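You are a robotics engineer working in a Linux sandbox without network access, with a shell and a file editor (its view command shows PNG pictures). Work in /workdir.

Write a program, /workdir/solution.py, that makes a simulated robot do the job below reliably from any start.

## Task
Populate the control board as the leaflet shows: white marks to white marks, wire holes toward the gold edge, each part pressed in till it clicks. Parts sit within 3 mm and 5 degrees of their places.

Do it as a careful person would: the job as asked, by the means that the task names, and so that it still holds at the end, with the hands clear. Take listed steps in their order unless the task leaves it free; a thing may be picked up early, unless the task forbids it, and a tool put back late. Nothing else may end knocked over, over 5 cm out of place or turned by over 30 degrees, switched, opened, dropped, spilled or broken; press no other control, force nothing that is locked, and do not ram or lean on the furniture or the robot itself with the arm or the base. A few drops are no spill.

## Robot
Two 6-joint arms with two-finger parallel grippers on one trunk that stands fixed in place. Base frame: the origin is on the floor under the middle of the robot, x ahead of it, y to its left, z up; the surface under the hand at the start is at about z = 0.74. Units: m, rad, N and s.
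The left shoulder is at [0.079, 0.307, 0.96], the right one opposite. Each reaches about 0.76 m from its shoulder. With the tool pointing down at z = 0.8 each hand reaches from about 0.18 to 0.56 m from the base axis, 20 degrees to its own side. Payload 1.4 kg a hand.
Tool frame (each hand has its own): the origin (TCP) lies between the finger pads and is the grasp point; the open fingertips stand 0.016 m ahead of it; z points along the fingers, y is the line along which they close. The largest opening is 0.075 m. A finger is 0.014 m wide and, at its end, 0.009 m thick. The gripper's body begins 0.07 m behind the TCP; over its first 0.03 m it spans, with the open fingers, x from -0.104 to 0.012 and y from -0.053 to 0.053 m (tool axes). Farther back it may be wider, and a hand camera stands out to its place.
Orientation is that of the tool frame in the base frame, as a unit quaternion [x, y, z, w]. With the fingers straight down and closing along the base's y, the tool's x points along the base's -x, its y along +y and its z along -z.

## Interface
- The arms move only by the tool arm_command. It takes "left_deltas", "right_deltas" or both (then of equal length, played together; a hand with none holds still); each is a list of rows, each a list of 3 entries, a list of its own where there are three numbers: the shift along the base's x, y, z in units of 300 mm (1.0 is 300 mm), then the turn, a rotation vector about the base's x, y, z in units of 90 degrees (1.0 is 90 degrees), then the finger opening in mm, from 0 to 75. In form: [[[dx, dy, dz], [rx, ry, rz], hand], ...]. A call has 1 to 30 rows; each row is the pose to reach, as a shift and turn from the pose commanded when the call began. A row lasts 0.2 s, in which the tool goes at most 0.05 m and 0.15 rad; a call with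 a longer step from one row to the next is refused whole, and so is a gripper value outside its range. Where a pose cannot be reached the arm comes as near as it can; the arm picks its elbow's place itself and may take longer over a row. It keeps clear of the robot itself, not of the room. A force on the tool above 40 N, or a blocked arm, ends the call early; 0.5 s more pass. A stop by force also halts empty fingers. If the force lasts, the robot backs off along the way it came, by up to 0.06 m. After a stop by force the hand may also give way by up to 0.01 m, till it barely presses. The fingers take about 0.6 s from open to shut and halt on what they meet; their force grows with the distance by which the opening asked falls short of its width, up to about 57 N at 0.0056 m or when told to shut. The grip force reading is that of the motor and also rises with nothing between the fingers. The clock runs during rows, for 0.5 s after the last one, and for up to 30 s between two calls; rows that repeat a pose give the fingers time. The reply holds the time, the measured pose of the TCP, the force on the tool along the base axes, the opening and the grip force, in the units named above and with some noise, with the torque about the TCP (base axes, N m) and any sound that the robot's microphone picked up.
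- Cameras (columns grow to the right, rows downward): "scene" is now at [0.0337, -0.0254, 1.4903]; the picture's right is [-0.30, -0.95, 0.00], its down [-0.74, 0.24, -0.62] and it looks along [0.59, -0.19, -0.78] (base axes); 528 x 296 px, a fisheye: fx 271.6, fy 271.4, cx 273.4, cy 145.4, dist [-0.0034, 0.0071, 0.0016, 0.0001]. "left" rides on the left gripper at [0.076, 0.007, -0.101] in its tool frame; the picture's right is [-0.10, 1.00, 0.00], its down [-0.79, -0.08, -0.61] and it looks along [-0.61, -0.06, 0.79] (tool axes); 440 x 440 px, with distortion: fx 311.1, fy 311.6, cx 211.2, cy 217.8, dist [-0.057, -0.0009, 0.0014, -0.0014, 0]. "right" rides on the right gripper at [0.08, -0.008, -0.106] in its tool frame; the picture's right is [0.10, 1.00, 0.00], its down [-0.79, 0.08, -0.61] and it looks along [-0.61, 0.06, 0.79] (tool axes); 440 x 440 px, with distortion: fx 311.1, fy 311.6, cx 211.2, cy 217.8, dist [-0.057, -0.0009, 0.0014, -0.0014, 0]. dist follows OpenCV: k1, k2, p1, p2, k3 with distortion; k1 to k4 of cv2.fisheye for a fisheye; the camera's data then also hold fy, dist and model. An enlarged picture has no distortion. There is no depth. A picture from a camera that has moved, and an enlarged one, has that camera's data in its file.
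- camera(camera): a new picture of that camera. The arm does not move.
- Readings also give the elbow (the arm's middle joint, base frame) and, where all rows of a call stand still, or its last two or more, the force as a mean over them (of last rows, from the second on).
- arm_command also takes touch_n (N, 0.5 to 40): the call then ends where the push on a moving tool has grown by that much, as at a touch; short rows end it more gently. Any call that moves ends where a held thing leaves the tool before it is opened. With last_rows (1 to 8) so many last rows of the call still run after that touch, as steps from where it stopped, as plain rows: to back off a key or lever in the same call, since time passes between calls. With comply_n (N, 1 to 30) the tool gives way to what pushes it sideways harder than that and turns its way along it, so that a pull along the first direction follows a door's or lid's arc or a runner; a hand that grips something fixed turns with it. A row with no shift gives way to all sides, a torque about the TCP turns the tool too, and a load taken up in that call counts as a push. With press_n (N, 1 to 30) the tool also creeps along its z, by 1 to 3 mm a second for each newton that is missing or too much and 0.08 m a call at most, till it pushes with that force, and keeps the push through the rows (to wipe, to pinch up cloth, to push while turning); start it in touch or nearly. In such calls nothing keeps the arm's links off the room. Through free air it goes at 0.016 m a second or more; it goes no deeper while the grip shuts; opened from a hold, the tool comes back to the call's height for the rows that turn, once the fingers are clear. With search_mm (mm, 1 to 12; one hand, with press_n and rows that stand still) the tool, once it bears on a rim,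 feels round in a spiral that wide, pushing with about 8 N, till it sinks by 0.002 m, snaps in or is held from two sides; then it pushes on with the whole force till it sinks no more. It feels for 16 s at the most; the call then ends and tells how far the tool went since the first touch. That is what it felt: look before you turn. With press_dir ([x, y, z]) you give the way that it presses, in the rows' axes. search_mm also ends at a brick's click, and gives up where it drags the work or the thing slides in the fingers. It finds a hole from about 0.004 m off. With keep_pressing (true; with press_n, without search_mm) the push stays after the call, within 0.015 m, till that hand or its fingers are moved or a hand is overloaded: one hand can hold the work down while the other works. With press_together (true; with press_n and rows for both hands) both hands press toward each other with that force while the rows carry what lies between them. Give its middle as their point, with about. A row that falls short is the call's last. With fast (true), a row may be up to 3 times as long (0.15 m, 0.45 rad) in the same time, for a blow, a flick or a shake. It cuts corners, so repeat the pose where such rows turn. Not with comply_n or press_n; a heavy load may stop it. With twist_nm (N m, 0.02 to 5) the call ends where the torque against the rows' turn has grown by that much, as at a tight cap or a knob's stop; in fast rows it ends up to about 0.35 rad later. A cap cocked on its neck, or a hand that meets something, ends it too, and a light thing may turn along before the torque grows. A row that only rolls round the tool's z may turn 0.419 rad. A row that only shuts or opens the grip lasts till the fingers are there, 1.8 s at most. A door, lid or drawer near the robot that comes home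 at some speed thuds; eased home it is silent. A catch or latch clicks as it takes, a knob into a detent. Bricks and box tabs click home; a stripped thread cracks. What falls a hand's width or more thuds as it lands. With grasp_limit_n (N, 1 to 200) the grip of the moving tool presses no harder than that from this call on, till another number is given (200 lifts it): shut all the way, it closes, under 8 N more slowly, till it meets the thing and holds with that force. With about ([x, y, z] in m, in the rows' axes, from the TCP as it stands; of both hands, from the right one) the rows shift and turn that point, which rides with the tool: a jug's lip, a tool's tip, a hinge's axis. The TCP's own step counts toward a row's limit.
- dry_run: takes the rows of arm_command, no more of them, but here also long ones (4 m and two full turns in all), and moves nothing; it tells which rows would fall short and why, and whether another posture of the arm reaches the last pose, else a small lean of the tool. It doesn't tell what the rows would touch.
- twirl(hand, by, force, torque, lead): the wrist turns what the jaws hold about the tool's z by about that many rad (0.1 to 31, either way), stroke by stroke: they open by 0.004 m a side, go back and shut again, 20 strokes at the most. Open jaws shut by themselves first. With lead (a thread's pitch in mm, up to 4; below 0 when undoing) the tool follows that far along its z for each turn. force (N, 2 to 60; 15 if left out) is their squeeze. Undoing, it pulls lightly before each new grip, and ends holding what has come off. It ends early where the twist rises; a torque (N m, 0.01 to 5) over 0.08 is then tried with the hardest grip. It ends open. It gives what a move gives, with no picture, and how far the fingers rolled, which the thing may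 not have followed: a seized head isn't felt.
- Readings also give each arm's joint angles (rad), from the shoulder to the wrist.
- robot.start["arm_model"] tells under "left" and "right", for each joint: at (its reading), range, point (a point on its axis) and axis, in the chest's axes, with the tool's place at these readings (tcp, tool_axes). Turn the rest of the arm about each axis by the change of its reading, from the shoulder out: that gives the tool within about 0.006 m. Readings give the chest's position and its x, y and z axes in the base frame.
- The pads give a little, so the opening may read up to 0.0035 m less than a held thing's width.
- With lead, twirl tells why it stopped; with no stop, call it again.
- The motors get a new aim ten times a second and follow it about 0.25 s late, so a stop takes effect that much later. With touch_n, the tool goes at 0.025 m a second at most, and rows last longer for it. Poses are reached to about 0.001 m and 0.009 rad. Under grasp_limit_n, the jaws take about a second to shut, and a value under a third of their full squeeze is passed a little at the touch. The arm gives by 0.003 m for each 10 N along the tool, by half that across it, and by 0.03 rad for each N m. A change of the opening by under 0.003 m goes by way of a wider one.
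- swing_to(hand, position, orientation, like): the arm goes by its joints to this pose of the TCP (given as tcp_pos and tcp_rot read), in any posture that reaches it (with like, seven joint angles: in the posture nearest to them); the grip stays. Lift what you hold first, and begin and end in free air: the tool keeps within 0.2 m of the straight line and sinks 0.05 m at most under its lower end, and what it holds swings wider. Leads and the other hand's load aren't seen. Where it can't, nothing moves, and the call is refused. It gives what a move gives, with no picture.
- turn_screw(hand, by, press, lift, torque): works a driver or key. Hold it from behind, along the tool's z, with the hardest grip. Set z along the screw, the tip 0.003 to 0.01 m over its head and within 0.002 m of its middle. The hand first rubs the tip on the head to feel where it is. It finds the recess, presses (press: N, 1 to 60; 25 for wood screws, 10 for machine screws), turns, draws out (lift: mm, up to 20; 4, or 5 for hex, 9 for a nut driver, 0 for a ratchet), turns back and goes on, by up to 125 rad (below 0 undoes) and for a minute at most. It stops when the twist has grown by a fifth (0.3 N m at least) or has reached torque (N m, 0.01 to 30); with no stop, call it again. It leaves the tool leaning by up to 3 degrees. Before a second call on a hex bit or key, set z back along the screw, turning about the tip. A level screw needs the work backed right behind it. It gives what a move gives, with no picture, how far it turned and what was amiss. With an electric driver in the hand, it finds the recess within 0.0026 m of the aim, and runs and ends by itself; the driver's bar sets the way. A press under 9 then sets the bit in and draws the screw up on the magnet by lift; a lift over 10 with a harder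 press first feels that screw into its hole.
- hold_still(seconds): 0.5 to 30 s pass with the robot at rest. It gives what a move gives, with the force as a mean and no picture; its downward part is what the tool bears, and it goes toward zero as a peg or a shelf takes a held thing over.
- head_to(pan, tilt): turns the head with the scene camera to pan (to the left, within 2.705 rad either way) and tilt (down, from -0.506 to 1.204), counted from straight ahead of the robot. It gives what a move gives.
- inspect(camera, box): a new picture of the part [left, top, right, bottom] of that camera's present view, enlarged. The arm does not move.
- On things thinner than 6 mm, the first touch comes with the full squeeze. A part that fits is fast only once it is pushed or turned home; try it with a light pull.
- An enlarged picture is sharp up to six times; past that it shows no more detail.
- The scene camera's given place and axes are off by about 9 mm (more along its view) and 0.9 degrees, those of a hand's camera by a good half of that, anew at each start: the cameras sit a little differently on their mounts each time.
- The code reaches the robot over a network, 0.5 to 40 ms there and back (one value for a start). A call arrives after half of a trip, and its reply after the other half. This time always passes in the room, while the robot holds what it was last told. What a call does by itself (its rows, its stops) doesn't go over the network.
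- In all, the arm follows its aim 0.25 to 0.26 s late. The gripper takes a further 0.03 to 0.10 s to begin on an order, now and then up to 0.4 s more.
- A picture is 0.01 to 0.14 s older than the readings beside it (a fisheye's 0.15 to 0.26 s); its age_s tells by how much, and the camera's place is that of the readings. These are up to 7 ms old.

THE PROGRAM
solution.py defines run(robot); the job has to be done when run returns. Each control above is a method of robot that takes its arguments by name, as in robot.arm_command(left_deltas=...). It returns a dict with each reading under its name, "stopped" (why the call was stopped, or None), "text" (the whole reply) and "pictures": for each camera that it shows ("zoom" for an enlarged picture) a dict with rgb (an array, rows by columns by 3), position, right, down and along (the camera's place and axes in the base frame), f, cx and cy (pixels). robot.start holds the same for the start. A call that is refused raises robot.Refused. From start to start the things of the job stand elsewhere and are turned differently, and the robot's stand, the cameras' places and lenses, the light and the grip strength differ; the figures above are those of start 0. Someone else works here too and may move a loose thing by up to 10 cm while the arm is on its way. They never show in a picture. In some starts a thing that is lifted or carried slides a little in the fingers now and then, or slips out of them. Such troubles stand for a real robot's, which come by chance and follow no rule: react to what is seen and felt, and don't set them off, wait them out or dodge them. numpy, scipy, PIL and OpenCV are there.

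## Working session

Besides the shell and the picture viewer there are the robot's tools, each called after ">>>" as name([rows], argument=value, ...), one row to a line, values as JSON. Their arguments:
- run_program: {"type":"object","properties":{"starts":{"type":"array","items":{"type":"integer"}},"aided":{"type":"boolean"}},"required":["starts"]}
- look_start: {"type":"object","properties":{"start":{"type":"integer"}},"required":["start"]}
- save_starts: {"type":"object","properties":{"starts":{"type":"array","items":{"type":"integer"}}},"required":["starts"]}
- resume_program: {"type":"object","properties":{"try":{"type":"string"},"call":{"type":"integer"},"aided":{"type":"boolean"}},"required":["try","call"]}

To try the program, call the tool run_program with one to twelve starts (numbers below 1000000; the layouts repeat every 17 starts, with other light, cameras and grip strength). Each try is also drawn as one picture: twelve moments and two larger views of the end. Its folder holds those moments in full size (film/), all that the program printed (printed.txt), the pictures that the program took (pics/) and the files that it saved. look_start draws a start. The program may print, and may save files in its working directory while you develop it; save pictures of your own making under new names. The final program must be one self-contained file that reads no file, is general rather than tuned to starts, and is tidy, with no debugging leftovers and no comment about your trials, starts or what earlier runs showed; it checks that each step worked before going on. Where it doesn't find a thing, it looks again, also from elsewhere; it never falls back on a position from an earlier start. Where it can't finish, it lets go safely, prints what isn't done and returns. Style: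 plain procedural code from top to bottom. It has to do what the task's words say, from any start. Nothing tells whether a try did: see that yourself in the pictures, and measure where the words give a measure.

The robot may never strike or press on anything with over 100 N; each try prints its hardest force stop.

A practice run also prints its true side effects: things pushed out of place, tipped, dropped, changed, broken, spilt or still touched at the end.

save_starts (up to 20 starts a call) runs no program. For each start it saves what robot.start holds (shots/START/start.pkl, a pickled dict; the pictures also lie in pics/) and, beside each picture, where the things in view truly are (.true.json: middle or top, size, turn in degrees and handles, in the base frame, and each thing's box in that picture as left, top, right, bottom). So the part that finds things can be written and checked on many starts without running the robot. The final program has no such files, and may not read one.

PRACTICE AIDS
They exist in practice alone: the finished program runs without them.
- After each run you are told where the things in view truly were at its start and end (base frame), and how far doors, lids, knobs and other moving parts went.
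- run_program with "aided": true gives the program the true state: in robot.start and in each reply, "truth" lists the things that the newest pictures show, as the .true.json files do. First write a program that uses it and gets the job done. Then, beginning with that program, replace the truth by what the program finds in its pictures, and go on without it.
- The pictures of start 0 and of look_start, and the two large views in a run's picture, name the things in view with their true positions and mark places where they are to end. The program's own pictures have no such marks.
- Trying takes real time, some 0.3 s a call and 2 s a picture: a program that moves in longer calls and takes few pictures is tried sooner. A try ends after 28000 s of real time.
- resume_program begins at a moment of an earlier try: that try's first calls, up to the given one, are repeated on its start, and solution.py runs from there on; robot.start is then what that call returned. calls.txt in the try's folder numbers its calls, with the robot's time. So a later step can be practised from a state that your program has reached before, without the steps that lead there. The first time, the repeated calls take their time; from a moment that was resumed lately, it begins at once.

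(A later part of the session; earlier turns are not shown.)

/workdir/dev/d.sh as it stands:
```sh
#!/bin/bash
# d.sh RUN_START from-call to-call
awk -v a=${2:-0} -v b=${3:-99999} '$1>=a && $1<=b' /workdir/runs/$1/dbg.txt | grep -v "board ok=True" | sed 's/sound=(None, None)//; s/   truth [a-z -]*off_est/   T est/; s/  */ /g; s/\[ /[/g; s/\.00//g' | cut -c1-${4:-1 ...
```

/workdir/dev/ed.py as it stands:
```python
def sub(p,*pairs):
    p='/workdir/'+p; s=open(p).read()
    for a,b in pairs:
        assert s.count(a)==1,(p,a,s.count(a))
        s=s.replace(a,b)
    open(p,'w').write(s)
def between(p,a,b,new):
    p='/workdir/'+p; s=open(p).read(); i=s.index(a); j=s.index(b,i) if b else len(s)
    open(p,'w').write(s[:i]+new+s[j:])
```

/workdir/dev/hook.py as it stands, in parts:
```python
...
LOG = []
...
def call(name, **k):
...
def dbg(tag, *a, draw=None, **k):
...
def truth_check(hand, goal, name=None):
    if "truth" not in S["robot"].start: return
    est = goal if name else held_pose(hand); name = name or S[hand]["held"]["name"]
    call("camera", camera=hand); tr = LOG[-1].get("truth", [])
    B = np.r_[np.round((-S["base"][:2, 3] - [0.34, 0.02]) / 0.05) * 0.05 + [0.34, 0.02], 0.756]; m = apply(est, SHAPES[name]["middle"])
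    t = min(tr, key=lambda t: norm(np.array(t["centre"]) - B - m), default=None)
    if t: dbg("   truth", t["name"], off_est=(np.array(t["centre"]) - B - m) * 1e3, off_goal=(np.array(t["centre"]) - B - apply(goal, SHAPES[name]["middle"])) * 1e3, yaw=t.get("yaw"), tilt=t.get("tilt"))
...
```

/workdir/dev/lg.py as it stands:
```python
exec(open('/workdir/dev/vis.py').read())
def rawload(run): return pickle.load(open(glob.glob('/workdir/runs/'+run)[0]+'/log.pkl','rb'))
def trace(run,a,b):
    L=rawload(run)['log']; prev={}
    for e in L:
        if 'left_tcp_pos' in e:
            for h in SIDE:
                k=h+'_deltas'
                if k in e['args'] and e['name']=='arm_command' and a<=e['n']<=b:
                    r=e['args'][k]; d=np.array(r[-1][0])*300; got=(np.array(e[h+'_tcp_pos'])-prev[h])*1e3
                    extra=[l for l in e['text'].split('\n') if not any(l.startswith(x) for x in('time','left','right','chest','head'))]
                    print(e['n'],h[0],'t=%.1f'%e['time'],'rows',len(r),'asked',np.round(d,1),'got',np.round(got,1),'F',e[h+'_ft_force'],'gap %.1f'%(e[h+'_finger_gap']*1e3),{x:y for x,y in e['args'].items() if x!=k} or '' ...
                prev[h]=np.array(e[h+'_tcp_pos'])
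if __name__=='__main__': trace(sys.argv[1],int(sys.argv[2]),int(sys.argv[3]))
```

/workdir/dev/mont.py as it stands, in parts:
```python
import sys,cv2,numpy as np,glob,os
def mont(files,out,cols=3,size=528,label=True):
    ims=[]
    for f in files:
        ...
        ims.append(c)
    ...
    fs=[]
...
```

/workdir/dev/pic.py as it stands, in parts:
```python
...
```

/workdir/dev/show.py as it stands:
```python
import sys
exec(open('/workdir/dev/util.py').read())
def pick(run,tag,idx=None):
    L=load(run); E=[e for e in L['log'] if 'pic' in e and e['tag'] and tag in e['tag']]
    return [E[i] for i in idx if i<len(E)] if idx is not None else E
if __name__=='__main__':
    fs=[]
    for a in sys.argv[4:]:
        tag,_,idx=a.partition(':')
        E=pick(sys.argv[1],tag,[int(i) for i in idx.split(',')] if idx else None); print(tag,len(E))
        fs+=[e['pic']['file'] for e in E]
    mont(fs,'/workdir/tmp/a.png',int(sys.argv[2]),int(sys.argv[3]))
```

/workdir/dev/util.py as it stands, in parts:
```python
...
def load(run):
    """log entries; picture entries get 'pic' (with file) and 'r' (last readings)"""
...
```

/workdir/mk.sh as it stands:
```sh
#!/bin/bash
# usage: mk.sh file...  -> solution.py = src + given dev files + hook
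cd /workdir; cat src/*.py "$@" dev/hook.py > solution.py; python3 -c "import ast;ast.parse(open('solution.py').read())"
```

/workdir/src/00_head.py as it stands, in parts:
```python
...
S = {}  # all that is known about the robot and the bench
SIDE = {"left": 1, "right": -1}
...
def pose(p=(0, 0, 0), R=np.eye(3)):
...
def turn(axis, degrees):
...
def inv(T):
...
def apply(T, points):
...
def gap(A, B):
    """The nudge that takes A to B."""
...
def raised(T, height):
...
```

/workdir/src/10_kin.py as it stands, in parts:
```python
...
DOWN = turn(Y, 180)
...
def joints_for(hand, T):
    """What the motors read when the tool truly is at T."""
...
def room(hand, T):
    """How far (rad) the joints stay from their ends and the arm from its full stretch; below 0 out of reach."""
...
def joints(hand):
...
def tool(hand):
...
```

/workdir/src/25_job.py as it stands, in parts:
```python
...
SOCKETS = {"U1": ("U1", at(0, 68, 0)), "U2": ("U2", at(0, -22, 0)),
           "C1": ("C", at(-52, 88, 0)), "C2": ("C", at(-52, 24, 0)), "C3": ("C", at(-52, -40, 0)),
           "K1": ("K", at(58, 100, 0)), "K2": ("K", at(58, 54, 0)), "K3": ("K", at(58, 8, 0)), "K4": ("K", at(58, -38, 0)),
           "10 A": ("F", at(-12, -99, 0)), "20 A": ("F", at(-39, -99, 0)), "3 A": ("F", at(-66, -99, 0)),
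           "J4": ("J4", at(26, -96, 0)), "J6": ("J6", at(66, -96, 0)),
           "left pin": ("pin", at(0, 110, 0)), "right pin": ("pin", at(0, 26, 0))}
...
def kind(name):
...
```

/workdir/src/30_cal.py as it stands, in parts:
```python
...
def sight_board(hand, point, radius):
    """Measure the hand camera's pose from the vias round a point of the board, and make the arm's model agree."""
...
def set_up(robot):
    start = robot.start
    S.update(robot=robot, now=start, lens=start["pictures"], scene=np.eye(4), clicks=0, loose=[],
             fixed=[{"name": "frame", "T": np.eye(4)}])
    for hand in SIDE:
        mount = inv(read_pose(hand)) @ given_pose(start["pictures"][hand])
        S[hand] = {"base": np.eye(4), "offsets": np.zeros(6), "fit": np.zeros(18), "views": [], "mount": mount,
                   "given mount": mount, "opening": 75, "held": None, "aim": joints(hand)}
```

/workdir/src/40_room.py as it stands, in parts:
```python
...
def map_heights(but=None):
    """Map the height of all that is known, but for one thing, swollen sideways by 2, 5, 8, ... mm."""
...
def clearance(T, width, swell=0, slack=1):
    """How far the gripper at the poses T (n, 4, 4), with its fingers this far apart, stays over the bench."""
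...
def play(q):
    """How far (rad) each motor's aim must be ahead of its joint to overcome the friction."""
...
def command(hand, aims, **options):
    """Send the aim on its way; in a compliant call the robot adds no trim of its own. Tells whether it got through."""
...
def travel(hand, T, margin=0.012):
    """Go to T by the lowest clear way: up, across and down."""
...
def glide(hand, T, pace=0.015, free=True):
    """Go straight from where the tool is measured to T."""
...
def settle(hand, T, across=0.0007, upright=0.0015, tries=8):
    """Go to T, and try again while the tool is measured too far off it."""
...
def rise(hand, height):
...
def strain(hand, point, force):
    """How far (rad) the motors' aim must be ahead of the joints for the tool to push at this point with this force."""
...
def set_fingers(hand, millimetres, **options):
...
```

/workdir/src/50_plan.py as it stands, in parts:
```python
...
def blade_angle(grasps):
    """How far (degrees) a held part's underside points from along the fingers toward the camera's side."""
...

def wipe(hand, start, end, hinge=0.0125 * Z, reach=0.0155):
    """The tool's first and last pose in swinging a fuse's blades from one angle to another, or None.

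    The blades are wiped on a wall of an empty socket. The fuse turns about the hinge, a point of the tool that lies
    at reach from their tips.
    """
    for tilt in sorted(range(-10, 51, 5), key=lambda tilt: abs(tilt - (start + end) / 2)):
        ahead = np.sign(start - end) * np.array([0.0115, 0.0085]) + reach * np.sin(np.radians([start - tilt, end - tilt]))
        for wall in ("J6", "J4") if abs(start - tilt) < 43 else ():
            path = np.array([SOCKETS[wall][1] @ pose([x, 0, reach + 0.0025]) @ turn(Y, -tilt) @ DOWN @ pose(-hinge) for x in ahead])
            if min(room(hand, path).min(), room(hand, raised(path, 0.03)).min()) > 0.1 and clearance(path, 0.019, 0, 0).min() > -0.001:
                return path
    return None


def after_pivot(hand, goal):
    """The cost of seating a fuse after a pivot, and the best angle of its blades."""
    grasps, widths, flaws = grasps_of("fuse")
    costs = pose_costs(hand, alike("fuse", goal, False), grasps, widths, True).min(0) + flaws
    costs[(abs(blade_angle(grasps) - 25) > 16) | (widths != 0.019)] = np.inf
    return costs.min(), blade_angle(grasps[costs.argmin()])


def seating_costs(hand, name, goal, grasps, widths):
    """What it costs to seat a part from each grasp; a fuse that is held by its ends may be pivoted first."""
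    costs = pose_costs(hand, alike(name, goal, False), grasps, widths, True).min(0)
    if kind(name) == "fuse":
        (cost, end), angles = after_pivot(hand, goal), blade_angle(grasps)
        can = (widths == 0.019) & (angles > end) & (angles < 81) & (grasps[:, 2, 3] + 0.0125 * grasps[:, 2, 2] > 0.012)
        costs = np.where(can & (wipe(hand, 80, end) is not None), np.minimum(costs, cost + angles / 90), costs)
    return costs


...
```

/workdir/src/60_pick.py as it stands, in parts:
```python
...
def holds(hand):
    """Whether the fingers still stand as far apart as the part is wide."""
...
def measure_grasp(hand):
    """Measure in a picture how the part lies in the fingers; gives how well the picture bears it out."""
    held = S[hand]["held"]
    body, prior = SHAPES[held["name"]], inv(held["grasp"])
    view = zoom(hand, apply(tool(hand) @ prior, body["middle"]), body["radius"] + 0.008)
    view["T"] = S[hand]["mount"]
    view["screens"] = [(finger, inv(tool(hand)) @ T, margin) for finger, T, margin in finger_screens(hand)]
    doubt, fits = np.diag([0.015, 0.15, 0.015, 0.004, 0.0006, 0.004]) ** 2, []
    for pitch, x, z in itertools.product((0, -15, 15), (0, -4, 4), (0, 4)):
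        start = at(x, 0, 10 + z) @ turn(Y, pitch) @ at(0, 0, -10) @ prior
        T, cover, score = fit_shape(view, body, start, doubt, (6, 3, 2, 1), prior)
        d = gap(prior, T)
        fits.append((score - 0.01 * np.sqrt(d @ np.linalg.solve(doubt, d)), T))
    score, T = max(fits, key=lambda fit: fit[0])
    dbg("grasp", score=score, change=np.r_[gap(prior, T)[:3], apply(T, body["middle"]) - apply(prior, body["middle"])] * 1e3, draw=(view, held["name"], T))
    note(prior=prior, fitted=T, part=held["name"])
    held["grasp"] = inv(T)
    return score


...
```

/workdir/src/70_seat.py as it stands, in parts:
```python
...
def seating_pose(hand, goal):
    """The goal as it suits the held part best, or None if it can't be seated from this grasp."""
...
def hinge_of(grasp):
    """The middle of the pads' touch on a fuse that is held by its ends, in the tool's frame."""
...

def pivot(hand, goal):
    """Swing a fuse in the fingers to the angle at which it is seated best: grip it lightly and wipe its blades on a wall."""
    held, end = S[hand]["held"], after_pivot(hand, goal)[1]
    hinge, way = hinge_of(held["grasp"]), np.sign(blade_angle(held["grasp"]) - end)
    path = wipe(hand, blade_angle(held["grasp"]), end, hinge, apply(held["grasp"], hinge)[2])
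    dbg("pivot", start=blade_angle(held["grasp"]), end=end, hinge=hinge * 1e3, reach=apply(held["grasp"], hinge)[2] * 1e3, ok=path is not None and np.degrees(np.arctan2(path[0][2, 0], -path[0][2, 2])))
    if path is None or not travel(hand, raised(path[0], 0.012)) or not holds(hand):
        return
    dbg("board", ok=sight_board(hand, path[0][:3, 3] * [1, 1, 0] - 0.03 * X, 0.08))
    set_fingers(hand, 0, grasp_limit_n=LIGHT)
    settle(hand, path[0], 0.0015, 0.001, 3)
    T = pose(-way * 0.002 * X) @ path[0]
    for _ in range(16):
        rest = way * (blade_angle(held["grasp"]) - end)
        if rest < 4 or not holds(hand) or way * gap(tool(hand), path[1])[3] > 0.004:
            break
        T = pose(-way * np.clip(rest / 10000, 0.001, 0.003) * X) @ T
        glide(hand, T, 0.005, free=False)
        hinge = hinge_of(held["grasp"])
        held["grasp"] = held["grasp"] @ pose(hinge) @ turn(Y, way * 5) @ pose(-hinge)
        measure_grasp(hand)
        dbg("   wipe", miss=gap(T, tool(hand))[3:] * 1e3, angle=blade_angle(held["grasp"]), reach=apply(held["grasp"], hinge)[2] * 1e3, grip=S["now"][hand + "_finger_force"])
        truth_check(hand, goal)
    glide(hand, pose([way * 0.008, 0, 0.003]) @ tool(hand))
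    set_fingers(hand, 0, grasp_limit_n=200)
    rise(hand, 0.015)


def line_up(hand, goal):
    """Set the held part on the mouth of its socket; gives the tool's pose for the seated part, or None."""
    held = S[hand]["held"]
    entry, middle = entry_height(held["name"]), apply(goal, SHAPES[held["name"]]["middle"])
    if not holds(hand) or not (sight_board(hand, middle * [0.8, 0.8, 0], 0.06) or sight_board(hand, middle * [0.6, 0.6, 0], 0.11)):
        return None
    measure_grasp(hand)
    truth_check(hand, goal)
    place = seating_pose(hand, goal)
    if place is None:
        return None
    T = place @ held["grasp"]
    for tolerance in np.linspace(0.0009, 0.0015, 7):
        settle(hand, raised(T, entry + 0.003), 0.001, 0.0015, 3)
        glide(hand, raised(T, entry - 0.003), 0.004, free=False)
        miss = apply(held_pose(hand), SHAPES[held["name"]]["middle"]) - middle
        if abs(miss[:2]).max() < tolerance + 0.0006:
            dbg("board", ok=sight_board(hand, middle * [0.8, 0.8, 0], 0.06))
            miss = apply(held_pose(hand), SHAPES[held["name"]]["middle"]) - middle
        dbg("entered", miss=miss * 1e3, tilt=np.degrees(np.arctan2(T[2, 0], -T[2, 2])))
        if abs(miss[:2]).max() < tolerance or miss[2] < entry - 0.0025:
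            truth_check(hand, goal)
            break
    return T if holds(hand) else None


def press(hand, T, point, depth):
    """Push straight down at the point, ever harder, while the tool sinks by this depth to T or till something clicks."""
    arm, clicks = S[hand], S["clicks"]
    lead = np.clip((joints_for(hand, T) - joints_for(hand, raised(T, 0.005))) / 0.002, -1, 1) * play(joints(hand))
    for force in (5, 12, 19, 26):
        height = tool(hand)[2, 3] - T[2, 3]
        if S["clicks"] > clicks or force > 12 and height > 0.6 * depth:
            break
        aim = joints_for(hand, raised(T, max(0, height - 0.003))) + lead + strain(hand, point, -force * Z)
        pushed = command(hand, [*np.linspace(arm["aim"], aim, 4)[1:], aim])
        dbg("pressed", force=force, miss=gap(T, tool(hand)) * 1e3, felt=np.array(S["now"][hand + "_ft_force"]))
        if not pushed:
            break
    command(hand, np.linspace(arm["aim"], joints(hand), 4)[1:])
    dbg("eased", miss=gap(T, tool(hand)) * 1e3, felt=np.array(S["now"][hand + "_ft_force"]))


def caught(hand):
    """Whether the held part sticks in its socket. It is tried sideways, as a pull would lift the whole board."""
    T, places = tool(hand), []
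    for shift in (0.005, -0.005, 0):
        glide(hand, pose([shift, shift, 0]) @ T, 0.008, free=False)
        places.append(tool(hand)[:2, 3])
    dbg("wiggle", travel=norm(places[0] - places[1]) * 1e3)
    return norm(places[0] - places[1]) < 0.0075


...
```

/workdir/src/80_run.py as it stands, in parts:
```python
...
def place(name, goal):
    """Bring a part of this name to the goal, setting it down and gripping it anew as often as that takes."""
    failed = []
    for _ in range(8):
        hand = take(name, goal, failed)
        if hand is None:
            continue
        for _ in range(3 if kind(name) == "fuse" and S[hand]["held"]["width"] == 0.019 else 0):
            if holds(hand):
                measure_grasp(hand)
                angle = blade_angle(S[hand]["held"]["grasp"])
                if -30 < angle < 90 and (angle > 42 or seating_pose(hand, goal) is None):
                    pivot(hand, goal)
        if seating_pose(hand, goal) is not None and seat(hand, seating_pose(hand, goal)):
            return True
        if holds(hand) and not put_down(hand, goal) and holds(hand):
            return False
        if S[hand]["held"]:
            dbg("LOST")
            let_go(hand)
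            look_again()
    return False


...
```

```bash
cd /workdir && python3 dev/lg.py 023_start10 85 120 | cut -c1-200; python3 dev/pic.py 5 380 023_start10 d88 d94 d97 d100 d103 d106 d109 d112 d115 d120 d128 d131 d134 d137 d140
```

```text
85 r t=163.1 rows 4 asked [  3.6   2.2 -10.9] got [-1.4  4.  -9.8] F [-3.8, 0.2, 2.5] gap 28.1 {'comply_n': 30} 
86 r t=164.0 rows 1 asked [0. 0. 0.] got [1.1 0.2 1.2] F [0.2, -0.2, 2.9] gap 17.7 {'comply_n': 30, 'grasp_limit_n': 200} 
87 r t=165.4 rows 4 asked [ 1.3  1.  25.6] got [ 0.7 -0.4 13.9] F [1.3, -0.9, -1.4] gap 17.7 {'comply_n': 30} 
89 r t=171.0 rows 20 asked [ 92.4 248.9  14.4] got [ 96.5 251.7  26.2] F [1.4, 1.1, 0.6] gap 17.7 {'comply_n': 30} 
91 r t=172.5 rows 1 asked [0. 0. 0.] got [-1.5 -1.3 -3.6] F [-1.4, -2.0, 0.3] gap 18.6 {'comply_n': 30, 'grasp_limit_n': 3} 
92 r t=173.6 rows 3 asked [ -2.4   0.8 -11.2] got [-1.3  1.  -7. ] F [0.5, -0.3, 1.8] gap 18.6 {'comply_n': 30} 
93 r t=175.0 rows 4 asked [-1.5  3.  13.4] got [-2.7  2.7 -0.3] F [2.0, 2.5, -1.2] gap 18.6 {'comply_n': 30} 
96 r t=176.7 rows 4 asked [-3.1  0.1 -0.1] got [-1.  -1.3 -0.6] F [2.9, 2.3, -0.5] gap 18.6 {'comply_n': 30} 
99 r t=178.4 rows 4 asked [-4.5 -0.6 -0.8] got [-0.9 -1.2  2.9] F [3.9, 1.7, -1.2] gap 18.6 {'comply_n': 30} 
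102 r t=180.4 rows 5 asked [-3. -0. -0.] got [0.2 1.2 1.2] F [3.9, 1.3, -0.1] gap 18.6 {'comply_n': 30} 
105 r t=182.4 rows 5 asked [-3.  -0.2 -0. ] got [-8.8  0.  -1.8] F [2.6, 1.4, -1.1] gap 18.6 {'comply_n': 30} 
108 r t=184.1 rows 4 asked [-3.   0.1 -0. ] got [-3.3 -1.9 -1.8] F [1.9, 2.1, -0.7] gap 18.6 {'comply_n': 30} 
111 r t=185.8 rows 4 asked [-3. -0. -0.] got [-1.8 -0.1  2.1] F [3.9, 1.0, -0.4] gap 18.6 {'comply_n': 30} 
114 r t=187.5 rows 4 asked [-3. -0. -0.] got [-0.6  1.9  2.4] F [1.5, 1.6, -0.4] gap 18.6 {'comply_n': 30} 
117 r t=189.1 rows 3 asked [15.2 -3.5 -3. ] got [ 7.  -0.7  1.8] F [-2.1, -2.6, 1.6] gap 18.6 {'comply_n': 30} 
118 r t=190.3 rows 1 asked [0. 0. 0.] got [ 0.4  0.2 -0.1] F [-1.5, -1.4, 0.3] gap 17.6 {'comply_n': 30, 'grasp_limit_n': 200} 
119 r t=191.7 rows 4 asked [ 4.2  3.  28.7] got [ 2.7 -0.1 15.9] F [-0.5, 1.3, -0.8] gap 17.6 {'comply_n': 30} 
```

View /workdir/tmp/a.png

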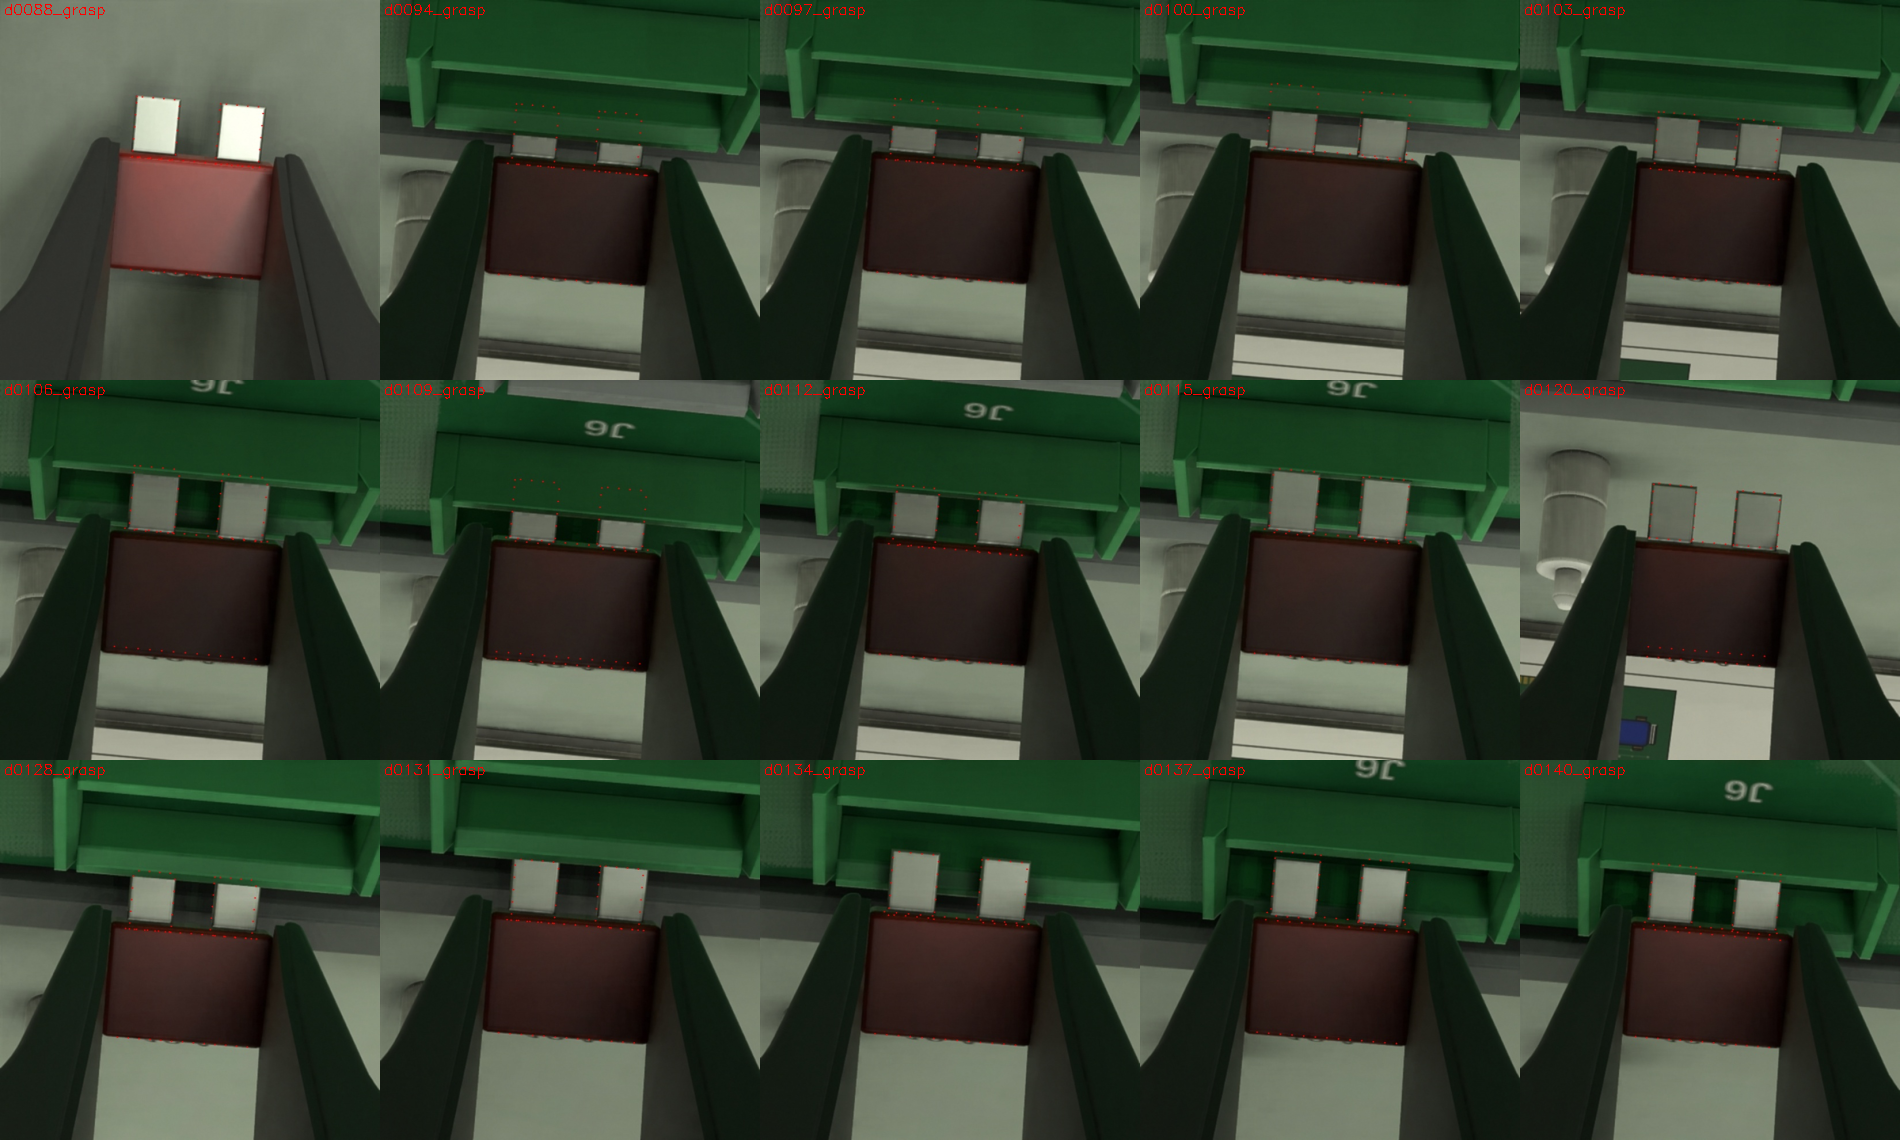

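```bash
cd /workdir && sed -n 86,93p runs/023_start10/calls.txt | cut -c1-200; ls dev; cat > dev/x1.py <<'E'

def restore(robot, run, n):
    import pickle
    d = pickle.load(open("/workdir/runs/%s/log.pkl" % run, "rb"))
    S.update(pickle.loads(d["S"])); S["robot"] = robot
    e = d["log"][n - 1]; nxt = d["log"][min(n, len(d["log"]) - 1)]
    S["now"] = robot.start if "left_tcp_pos" in robot.start else [x for x in d["log"][:n] if "left_tcp_pos" in x][-1]
    for h in SIDE: S[h].update(nxt["arms"][h])
    S["clicks"] = 0
    map_heights()
def tr(hand, tag, **k):
    call("camera", camera=hand); t = [t for t in LOG[-1].get("truth", []) if "fuse" in t["name"] and t["centre"][2] > 0.75]
    B = np.r_[np.round((-S["base"][:2, 3] - [0.34, 0.02]) / 0.05) * 0.05 + [0.34, 0.02], 0.756]
    T = tool(hand)
    dbg(tag, **k, gap=S["now"][hand + "_finger_gap"] * 1e3, grip=S["now"][hand + "_finger_force"], felt=np.array(S["now"][hand + "_ft_force"]), tip=apply(T, [-0.0045, 0, 0.0139]) * 1e3, tool=np.degrees(np.arctan2(T[2, 0], -T[2, 2])),
        fuse=[(np.round((np.array(x["centre"]) - B) * 1e3).tolist(), x.get("tilt")) for x in t])
def run(robot):
    restore(robot, "023_start10", 90)
    hand = "right"; arm = S[hand]; hinge = np.array([-0.0045, 0, 0.0139])
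    tr(hand, "start")
    for limit in (10, 5, 1):
        set_fingers(hand, 0, grasp_limit_n=limit); call("hold_still", seconds=1); tr(hand, "limit", limit=limit)
    P = lambda x, z, tilt=45: pose([x / 1000, -0.096, z / 1000]) @ turn(Y, -tilt) @ DOWN @ pose(-hinge)
    settle(hand, P(83, 15.5), 0.0015, 0.001, 4); tr(hand, "ready")
    for force in (0, 2, 4, 6, 8, 10, 12):
        T = P(77, 15.5)
        lead = np.clip((joints_for(hand, T) - joints_for(hand, P(82, 15.5))) / 0.002, -1, 1) * play(joints(hand))
        aim = joints_for(hand, T) + lead + strain(hand, apply(T, hinge) - 0.012 * Z, -force * X)
        command(hand, [*np.linspace(arm["aim"], aim, 4)[1:], aim])
        tr(hand, "push", force=force)
        if apply(tool(hand), hinge)[0] < 0.068: break
E
./mk.sh dev/x1.py
```

```text
86 164.0 s arm_command
87 165.4 s arm_command
88 165.4 s inspect
89 171.0 s arm_command
90 171.0 s inspect
91 172.5 s arm_command
92 173.6 s arm_command
93 175.0 s arm_command
an1.py
an2.py
an3.py
base0.py
bias.py
cal1.py
cal2.py
cal3.py
cal4.py
col1.py
col2.py
col3.py
ctl1.py
ctl2.py
ctl3.py
ctl4.py
ctl5.py
d.sh
dim1.py
dim2.py
dim3.py
dim4.py
dim5.py
ed.py
exp1.py
exp2.py
exp3.py
exp4.py
exp5.py
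exp6.py
exp7.py
exp8.py
exp_common.py
fing1.py
fing2.py
fric1.py
fur1.py
fur2.py
fur3.py
hook.py
kin0.py
lg.py
loc1.py
loc2.py
map1.py
map2.py
map3.py
mont.py
pic.py
plan1.py
plan2.py
plan3.py
plan4.py
plan5.py
plot.py
show.py
stiff.py
surv0.py
sv1.py
sv2.py
trunk.py
trunk2.py
trunk3.py
truths.py
util.py
vis.py
```

>>> resume_program(try="023_start10", call=90, aided=true)

```text
start 10: the program ran to its end; ended at 201 s after 27 calls; force stops 0; side effects: cb board is still touched; cb fuse0 is still touched; picture: runs/024_start10/film.png
truly, at the start (base frame, m): long chip middle [0.42, 0.369, 0.745], turned 167.0 degrees; short chip middle [0.358, 0.446, 0.745], turned -83.0 degrees; round blue capacitor middle [0.48, -0.16, 0.767], turned -144.0 degrees; round blue capacitor middle [0.48, -0.21, 0.767], turned -144.0 degrees; round blue capacitor middle [0.48, -0.26, 0.767], turned -144.0 degrees; black plug-in relay middle [0.543, 0.367, 0.755], turned 35.0 degrees; orange plug-in relay middle [0.32, 0.144, 0.755], turned 29.0 degrees; orange plug-in relay middle [0.574, 0.068, 0.755], turned -37.0 degrees; black plug-in relay middle [0.46, 0.311, 0.755], turned 154.0 degrees; red plug-in fuse middle [0.338, -0.246, 0.743], turned 157.0 degrees; yellow plug-in fuse middle [0.544, -0.166, 0.743], turned 15.0 degrees; green terminal plug middle [0.343, -0.317, 0.751], turned 101.0 degrees; white spacer middle [0.553, -0.086, 0.754], turned -7.0 degrees; white spacer middle [0.59, -0.046, 0.754], turned -18.0 degrees; display module middle [0.575, 0.214, 0.745], turned 61.0 degrees
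truly, at the end (base frame, m): long chip middle [0.42, 0.369, 0.745], turned 167.0 degrees; short chip middle [0.358, 0.446, 0.745], turned -83.0 degrees; round blue capacitor middle [0.48, -0.21, 0.767], turned -144.0 degrees; black plug-in relay middle [0.543, 0.367, 0.755], turned 35.0 degrees; orange plug-in relay middle [0.32, 0.144, 0.755], turned 29.0 degrees; orange plug-in relay middle [0.574, 0.068, 0.755], turned -37.0 degrees; black plug-in relay middle [0.46, 0.311, 0.755], turned 154.0 degrees; red plug-in fuse middle [0.513, -0.025, 0.769], turned 90.0 degrees; yellow plug-in fuse middle [0.544, -0.166, 0.743], turned 15.0 degrees; grey terminal plug middle [0.648, -0.077, 0.751], turned -85.0 degrees; white spacer middle [0.553, -0.086, 0.754], turned -7.0 degrees; white spacer middle [0.59, -0.046, 0.754], turned -18.0 degrees; display module middle [0.575, 0.214, 0.745], turned 61.0 degrees; control board middle [0.44, 0.07, 0.763], turned -90.0 degrees; leaflet middle [0.795, 0.022, 0.873], turned -95.0 degrees
```

```bash
cd /workdir && dev/d.sh 024_start10 0 215 220; cat runs/023_start10/printed.txt | head -5; python3 - <<'E'
import pickle
L=pickle.load(open('/workdir/runs/024_start10/log.pkl','rb'))['log']
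print(L[2]['text'])
E
```

```text
1 start gap=17.70 grip=60.30 felt=[1.4 1.1 0.6] tip=[85.8 -96.5 28.5] tool=-34.74 fuse=[([84.0, -97.0, 22.0], 30)]
4 limit limit=10 gap=18.40 grip=13.50 felt=[-0.8 -0.7 0.7] tip=[84.2 -98.4 26.1] tool=-34.46 fuse=[([83.0, -98.0, 22.0], 30)]
7 limit limit=5 gap=18.50 grip=7.60 felt=[-0.6 -0.4 1.3] tip=[83.6 -97.9 25.1] tool=-34.42 fuse=[([83.0, -98.0, 21.0], 30)]
10 limit limit=1 gap=18.70 grip=6.20 felt=[1.7 1.2 0.6] tip=[84. -98. 25.2] tool=-34.48 fuse=[([82.0, -98.0, 20.0], 30)]
15 ready gap=18.70 grip=6.10 felt=[1.6 0.5 -1.8] tip=[84.2 -95.9 17.2] tool=-45.09 fuse=[([82.0, -94.0, 12.0], 19)]
17 push force=0 gap=18.70 grip=5.80 felt=[-0.2 0.2 0. ] tip=[79.1 -95.8 17.6] tool=-45.67 fuse=[([79.0, -96.0, 13.0], 18)]
19 push force=2 gap=18.70 grip=6.30 felt=[1.5 -0.8 -1.7] tip=[75.8 -94.8 16.2] tool=-45.27 fuse=[([77.0, -95.0, 12.0], 19)]
21 push force=4 gap=18.70 grip=6.40 felt=[4.1 1.6 0.1] tip=[75.4 -94.6 16. ] tool=-45.12 fuse=[([76.0, -95.0, 13.0], 19)]
23 push force=6 gap=18.70 grip=6.10 felt=[6.5 0.9 -0.7] tip=[73.9 -94.1 15.9] tool=-44.76 fuse=[([76.0, -95.0, 12.0], 16)]
25 push force=8 gap=18.70 grip=5.40 felt=[6.7 0.7 2.1] tip=[71.2 -93.7 15.6] tool=-44.37 fuse=[([75.0, -95.0, 12.0], 8)]
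27 push force=10 gap=18.70 grip=5.30 felt=[5.6 -0.8 3. ] tip=[66.2 -94.1 14.6] tool=-43.50 fuse=[([73.0, -95.0, 13.0], 9)]
Traceback (most recent call last):
  File "solution.py", line 1683, in run
    _run(robot)
    ~~~~^^^^^^^
  File "solution.py", line 1648, in run
time: 173.8
left_tcp_pos: [0.1387, 0.5582, 1.0003]
left_tcp_rot: [-0.613, 0.79, 0.002, -0.004]
left_ft_force: [-0.7, 1.1, 0.4]
left_mean force: [0.09, 0.28, 0.11]
left_ft_torque: [0.0, 0.0, -0.01]
left_finger_gap: 0.0748
left_finger_force: 0.1
left_joint angles: [-1.276, 0.168, 0.0, 1.566, 1.414, 1.581, 0.044]
left_elbow: [0.0793, 0.3609, 1.2201]
right_tcp_pos: [0.5147, -0.0247, 0.7942]
right_tcp_rot: [-0.004, 0.952, -0.012, 0.306]
right_ft_force: [-0.8, -0.7, 0.7]
right_mean force: [-0.73, -0.96, 0.53]
right_ft_torque: [0.01, 0.01, -0.03]
right_finger_gap: 0.0184
right_finger_force: 13.5
right_joint angles: [0.618, 0.864, 0.0, 1.412, 0.346, 1.932, 0.511]
right_elbow: [0.2394, -0.1707, 1.1297]
chest position: [0.0001, -0.0003, 0.9594]
chest axes: [[1.0, 0.0, 0.0], [0.0, 1.0, 0.0], [0.0, 0.0, 1.0]]
head pan, tilt: [0.0, 0.998]
```

```bash
cd /workdir && python3 - <<'E'
exec(open('dev/ed.py').read())
between('src/50_plan.py','def wipe','def after_pivot','''def wipe(hand, start, end, hinge=0.0125 * Z, reach=0.0155):
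    """The tool's poses that swing a fuse's blades from one angle to another on a wall of an empty socket, or None.

    The fuse turns about the hinge, a point of the tool that lies at reach from the blades' tips.
    """
    way = np.sign(start - end)
    for tilt in sorted(range(-10, 51, 5), key=lambda tilt: abs(tilt - 0.6 * start - 0.4 * end)):
        slant = np.radians(np.linspace(start, end, 7) - tilt)
        height = reach * np.cos(np.maximum(way * slant, 0)) + 0.002
        ahead = way * 0.0085 + np.where(way * slant > 0, reach * np.sin(slant), (height - 0.006) * np.tan(slant))
        for wall in ("J6", "J4") if abs(start - tilt) < 43 else ():
            path = np.array([SOCKETS[wall][1] @ pose([x, 0, z]) @ turn(Y, -tilt) @ DOWN @ pose(-hinge) for x, z in zip(ahead, height)])
            if min(room(hand, path).min(), room(hand, raised(path, 0.03)).min()) > 0.1 and clearance(path, 0.019, 0, 0).min() > -0.003:
                return path
    return None


''')
sub('src/50_plan.py',('cost + angles / 90','cost + 0.7 + abs(angles - 73) / 50'),
 ('''    costs[(abs(blade_angle(grasps) - 25) > 16) | (widths != 0.019)] = np.inf
''','''    costs += np.where((abs(blade_angle(grasps) - 25) < 16) & (widths == 0.019), abs(blade_angle(grasps) - 20) / 50, np.inf)
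'''))
between('src/70_seat.py','def pivot','def line_up','''def push(hand, T, way, point, force):
    """Aim at T so that the tool, which goes this way, gets there while it pushes at the point with this force."""
    lead = np.clip((joints_for(hand, pose(0.005 * way) @ T) - joints_for(hand, T)) / 0.002, -1, 1) * play(joints(hand))
    aim = joints_for(hand, T) + lead + strain(hand, point, force * way)
    return command(hand, [*np.linspace(S[hand]["aim"], aim, 4)[1:], aim])


def ease(hand):
    command(hand, np.linspace(S[hand]["aim"], joints(hand), 4)[1:])


def pivot(hand, end):
    """Swing a fuse in the fingers till its blades stand at this angle: grip it lightly and wipe them on a wall."""
    arm, held = S[hand], S[hand]["held"]
    hinge, start = hinge_of(held["grasp"]), blade_angle(held["grasp"])
    path, way, force = wipe(hand, start, end, hinge, apply(held["grasp"], hinge)[2]), np.sign(end - start), 3
    dbg("pivot", start=start, end=end, hinge=hinge * 1e3, reach=apply(held["grasp"], hinge)[2] * 1e3, ok=path is not None and np.degrees(np.arctan2(path[0][2, 0], -path[0][2, 2])))
    if path is None or not travel(hand, pose([-way * 0.004, 0, 0.012]) @ path[0]) or not holds(hand):
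        return
    dbg("board", ok=sight_board(hand, path[0][:3, 3] * [1, 1, 0] - 0.03 * X, 0.08))
    set_fingers(hand, 0, grasp_limit_n=1)
    settle(hand, pose(-way * 0.004 * X) @ path[0], 0.0015, 0.001, 3)
    marks = way * path[:, 0, 3]
    for _ in range(30):
        place = way * tool(hand)[0, 3]
        if place > marks[-1] + arm["give"] or force > 16 or not holds(hand):
            break
        T = pose([way * (place + 0.002), path[0][1, 3], np.interp(place - 0.002, marks, path[:, 2, 3])], path[0][:3, :3])
        push(hand, T, way * X, apply(T, hinge) - 0.012 * Z, force * (place > marks[0] - 0.002))
        force += way * tool(hand)[0, 3] < place + 0.001
        dbg("   wipe", force=force, miss=gap(T, tool(hand))[3:] * 1e3, past=(way * tool(hand)[0, 3] - marks[-1]) * 1e3, felt=np.array(S["now"][hand + "_ft_force"]))
    past = way * tool(hand)[0, 3] - marks[-1]
    ease(hand)
    glide(hand, pose([-way * 0.006, 0, 0.002]) @ tool(hand))
    set_fingers(hand, 0, grasp_limit_n=200)
    rise(hand, 0.02)
    held["grasp"] = held["grasp"] @ pose(hinge) @ turn(Y, start - end) @ pose(-hinge)
    if holds(hand):
        measure_grasp(hand)
        arm["give"] = np.clip(past + way * (end - blade_angle(held["grasp"])) / 5000, 0, 0.01)
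        dbg("pivoted", angle=blade_angle(held["grasp"]), give=arm["give"] * 1e3, tool=np.degrees(np.arctan2(tool(hand)[2, 0], -tool(hand)[2, 2])), hinge=hinge_of(held["grasp"]) * 1e3)
        truth_check(hand, np.eye(4))


''')
between('src/70_seat.py','    arm, clicks = S[hand], S["clicks"]\n    lead','def caught','''    clicks = S["clicks"]
    for force in (5, 12, 19, 26):
        height = tool(hand)[2, 3] - T[2, 3]
        if S["clicks"] > clicks or force > 12 and height > 0.6 * depth:
            break
        pushed = push(hand, raised(T, max(0, height - 0.003)), -Z, point, force)
        dbg("pressed", force=force, miss=gap(T, tool(hand)) * 1e3, felt=np.array(S["now"][hand + "_ft_force"]))
        if not pushed:
            break
    ease(hand)
    dbg("eased", miss=gap(T, tool(hand)) * 1e3, felt=np.array(S["now"][hand + "_ft_force"]))


''')
between('src/80_run.py','        for _ in range(3 if','        if seating_pose','''        for _ in range(4 if kind(name) == "fuse" and S[hand]["held"]["width"] == 0.019 else 0):
            angle = blade_angle(S[hand]["held"]["grasp"])
            if holds(hand) and -30 < angle < 90 and (angle > 36 or seating_pose(hand, goal) is None):
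                pivot(hand, after_pivot(hand, goal)[1])
''')
sub('src/30_cal.py',('"held": None, "aim"','"held": None, "give": 0.004, "aim"'))
sub('src/60_pick.py',('itertools.product((0, -15, 15), (0, -4, 4), (0, 4))','itertools.product((0, -15, 15, -30, 30)[:5 if kind(held["name"]) == "fuse" else 3], (0, -4, 4), (0, 4))'))
E
./mk.sh;  dev/d.sh 023_start11 55 100 170; dev/d.sh 023_start7 60 500 170 | grep -E "choice|seen|shut|layover|LOST|=====|!|survey"
```

```text
59 learnt right n=10 fit=[9.8 14.5 6.9 24.7 67.1 12.3 1.6 -6. -1.1 -3.9 8.6 2.5 4.1 -13.6 9. -2.6 -6.6 0.7]
59 ===== long chip
59 ===== short chip
59 ===== capacitor
59 ===== capacitor
59 ===== capacitor
59 ===== black relay
59 ===== orange relay
59 ===== orange relay
59 ===== black relay
59 ===== red fuse
60 choice right cost=0.92 tilt=25 width=19 at=[97.2 -383.4 -13. ]
63 seen red fuse score=0.90 shift=[-1.8 -0. -1.5] yaw=0.62
65 down miss=[2.9 1.7 7.1 -1.3 1.5 -0.4] height=0.61 spare=10
66 shut gap=18.10 width=19
68 grasp score=0.87 change=[-1. -350. 4. -0.1 0.4 -1.4]
68 pivot start=44.95 end=10 hinge=[-1.7 0. 11.6] reach=14.50 ok=-25
71 board ok=False
76 grasp score=0.69 change=[-2.8 -377.1 -0.8 0.9 0. -2. ]
76 wipe miss=[1.7 1.7 0. ] angle=18.34 reach=12.70 grip=7.40
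77 T est=[3.3 -0.1 -3.1] off_goal=[92. 5. 0.] yaw=90 tilt=40
79 grasp score=0.71 change=[-1.2 -8.4 -2.2 1.8 -0. -2.8]
79 wipe miss=[2.4 1.4 -0.1] angle=12.87 reach=11.53 grip=6.70
80 T est=[6.1 0.2 -4.8] off_goal=[92. 5. 0.] yaw=90 tilt=39
84 grasp score=0.75 change=[2.3 624.8 2. -2.7 0. 5.7]
84 pivot start=48.66 end=10 hinge=[-2.7 0. 12.5] reach=15.06 ok=-30
86 board ok=False
90 grasp score=0.70 change=[1. 266.1 -4.4 -3. 0. 4.3]
90 wipe miss=[1.3 0.4 -0.6] angle=58.91 reach=14.35 grip=6.10
91 T est=[-3.9 0.3 2.2] off_goal=[91. 4. 1.] yaw=90 tilt=35
93 grasp score=0.68 change=[-2. 108. 3.8 6.2 -0. -8.2]
93 wipe miss=[3.4 0.8 0.8] angle=60.10 reach=17.19 grip=6
94 T est=[5.8 -0.1 -2.1] off_goal=[91. 4. 2.] yaw=90 tilt=34
96 grasp score=0.67 change=[-0.6 86.9 0.2 -0. -0. 0.1]
96 wipe miss=[6.4 0.9 1.9] angle=60.08 reach=13.78 grip=6.50
97 T est=[5.3 -0.2 -1.1] off_goal=[91. 4. 4.] yaw=90 tilt=33
99 grasp score=0.78 change=[-0.2 221.9 -8.8 -1.2 0. 1.8]
99 wipe miss=[8.8 1.2 2.9] angle=67.79 reach=13.28 grip=6.40
100 T est=[3.4 -0.6 -0.2] off_goal=[91. 4. 5.] yaw=89 tilt=33
60 choice right cost=4.32 tilt=-30.01 width=19 at=[186.6 -193.8 -13. ]
63 seen red fuse score=0.86 shift=[0.6 0.8 0.6] yaw=-0.81
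66 shut gap=17.60 width=19
71 layover cost=4.12 at=[-20. -410. -13.] lean=0
76 choice right cost=0.92 tilt=25 width=19 at=[-20. -420. -13.]
79 seen red fuse score=0.93 shift=[-0.4 1.4 -0.3] yaw=0.84
82 shut gap=17.50 width=19
187 ! snap None []
191 ===== yellow fuse
192 choice right cost=1.74 tilt=15 width=19 at=[-10.6 -200.9 -13. ]
195 seen yellow fuse score=0.90 shift=[0.9 -1.5 0.1] yaw=-0.86
204 choice right cost=3.74 tilt=15 width=19 at=[-10.6 -200.9 -13. ]
207 seen yellow fuse score=0.90 shift=[-0. 0.4 -0.1] yaw=-0.71
217 choice right cost=5.74 tilt=15 width=19 at=[-10.6 -200.9 -13. ]
220 seen yellow fuse score=0.89 shift=[0.7 0.4 -0.2] yaw=-0.74
224 shut gap=17.30 width=19
254 layover cost=4.97 at=[-95. 208.7 -13. ] lean=0
271 no choice 12
281 survey [('orange relay', 0.96), ('long chip', 0.93), ('display', 0.93), ('orange relay', 0.92), ('short chip', 0.91), ('black relay', 0.91), ('black relay', 0.91), ('
282 choice right cost=4.20 tilt=-25 width=19 at=[-100.6 199.2 -13. ]
286 seen yellow fuse score=0.86 shift=[0. 0.7 1.1] yaw=-0.66
291 shut gap=17.70 width=19
296 layover cost=4.06 at=[-20. -410. -13.] lean=0
302 choice right cost=0.92 tilt=25 width=19 at=[-20. -420. -13.]
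305 seen yellow fuse score=0.88 shift=[-0.4 2.6 0.1] yaw=0.54
309 shut gap=17.50 width=19
408 ! snap None []
412 ===== purple fuse
413 choice right cost=4.20 tilt=-25 width=19 at=[134.2 -70.5 -13. ]
416 seen purple fuse score=0.89 shift=[2.4 -0.5 2.2] yaw=-1.11
419 shut gap=17.80 width=19
424 layover cost=4.05 at=[-20. -410. -13.] lean=0
429 choice right cost=0.92 tilt=25 width=19 at=[-20. -420. -13.]
432 seen purple fuse score=0.94 shift=[0.8 0.8 -0. ] yaw=-0.18
435 shut gap=17.90 width=19
```

```bash
cd /workdir && dev/d.sh 023_start7 192 226 170; python3 dev/pic.py 3 500 023_start11 71 86 023_start10 90
```

```text
192 choice right cost=1.74 tilt=15 width=19 at=[-10.6 -200.9 -13. ]
195 seen yellow fuse score=0.90 shift=[0.9 -1.5 0.1] yaw=-0.86
201 down miss=[1. -7.1 0.3 1.9 0.5 9.7] height=0.59 spare=6
204 choice right cost=3.74 tilt=15 width=19 at=[-10.6 -200.9 -13. ]
207 seen yellow fuse score=0.90 shift=[-0. 0.4 -0.1] yaw=-0.71
213 down miss=[-3.5 7.9 -0.3 -0.9 0.2 11.5] height=0.59 spare=6
217 choice right cost=5.74 tilt=15 width=19 at=[-10.6 -200.9 -13. ]
220 seen yellow fuse score=0.89 shift=[0.7 0.4 -0.2] yaw=-0.74
223 down miss=[2.5 -10.9 -3.1 2. 0.6 1.7] height=0.59 spare=6
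224 shut gap=17.30 width=19
226 grasp score=0.73 change=[-7.9 45.8 3.9 0.3 0.4 2.2]
226 pivot start=77.62 end=10 hinge=[0.3 0. 14.5] reach=15.62 ok=-45
```

View /workdir/tmp/a.png

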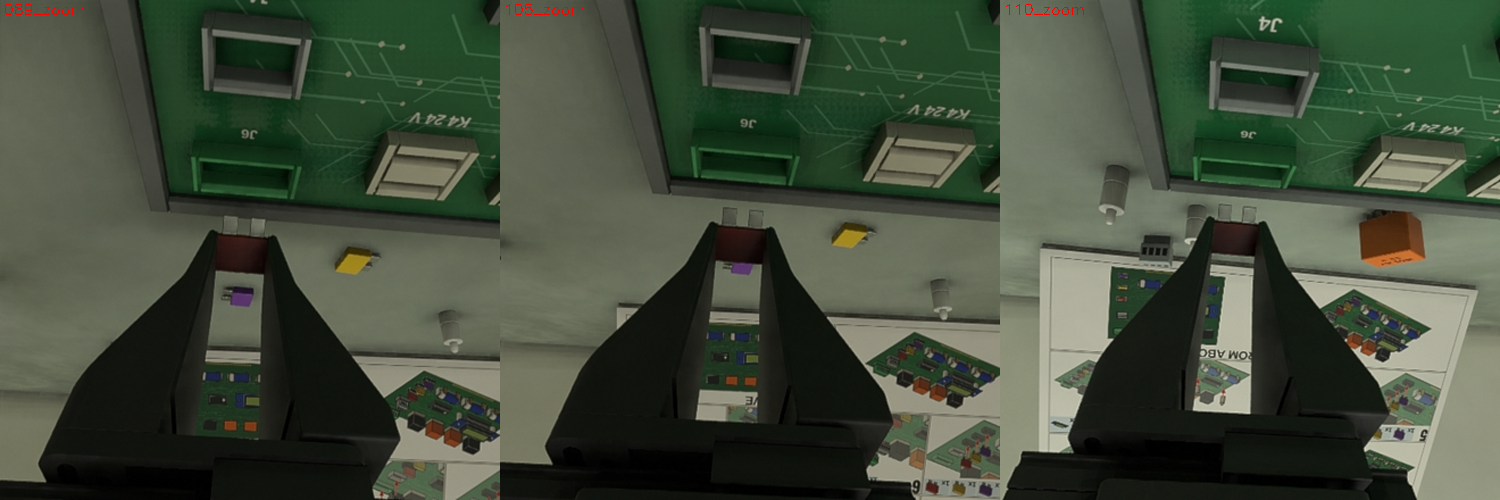

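```bash
cd /workdir && cat > tmp/q.py <<'E'
exec(open('/workdir/dev/vis.py').read())
d=pickle.load(open('/workdir/runs/023_start7/log.pkl','rb')); S.update(pickle.loads(d['S'])); L=d['log']
for n in (201,213,223):
    e=L[n-1]; S['now']=e; S['right'].update(e['arms']['right']); T=tool('right')
    caps=[t for t in S['loose'] if t['name']=='capacitor']
    print(n,'gap',e['right_finger_gap'],e['right_ft_force'],e['right_ft_torque'],[np.round(apply(inv(T),apply(c['T'],[[0,0,0.046],[0,0,0.025]]))*1e3).tolist() for c in caps])
    print(np.round(T[2,:3],2))
E
python3 tmp/q.py; python3 dev/pic.py 2 500 023_start7 195 d195
```

```text
201 gap 0.0246 [0.8, 1.1, 7.7] [-0.04, -0.22, 0.06] [[[10.0, -138.0, -21.0], [5.0, -138.0, -0.0]], [[-6.0, -91.0, -25.0], [-11.0, -91.0, -5.0]], [[-22.0, -50.0, -29.0], [-28.0, -50.0, -9.0]]]
[ 0.25 -0.   -0.97]
213 gap 0.0244 [0.1, 0.5, 11.4] [-0.12, -0.38, -0.06] [[[8.0, -141.0, -20.0], [2.0, -141.0, 1.0]], [[-8.0, -94.0, -24.0], [-14.0, -94.0, -4.0]], [[-25.0, -53.0, -29.0], [-31.0, -53.0, -9.0]]]
[ 0.27 -0.   -0.96]
223 gap 0.0247 [0.8, 0.5, 1.3] [0.03, 0.01, 0.0] [[[13.0, -140.0, -28.0], [8.0, -140.0, -8.0]], [[-3.0, -93.0, -33.0], [-9.0, -93.0, -12.0]], [[-20.0, -52.0, -37.0], [-25.0, -52.0, -17.0]]]
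[ 0.25 -0.   -0.97]
```

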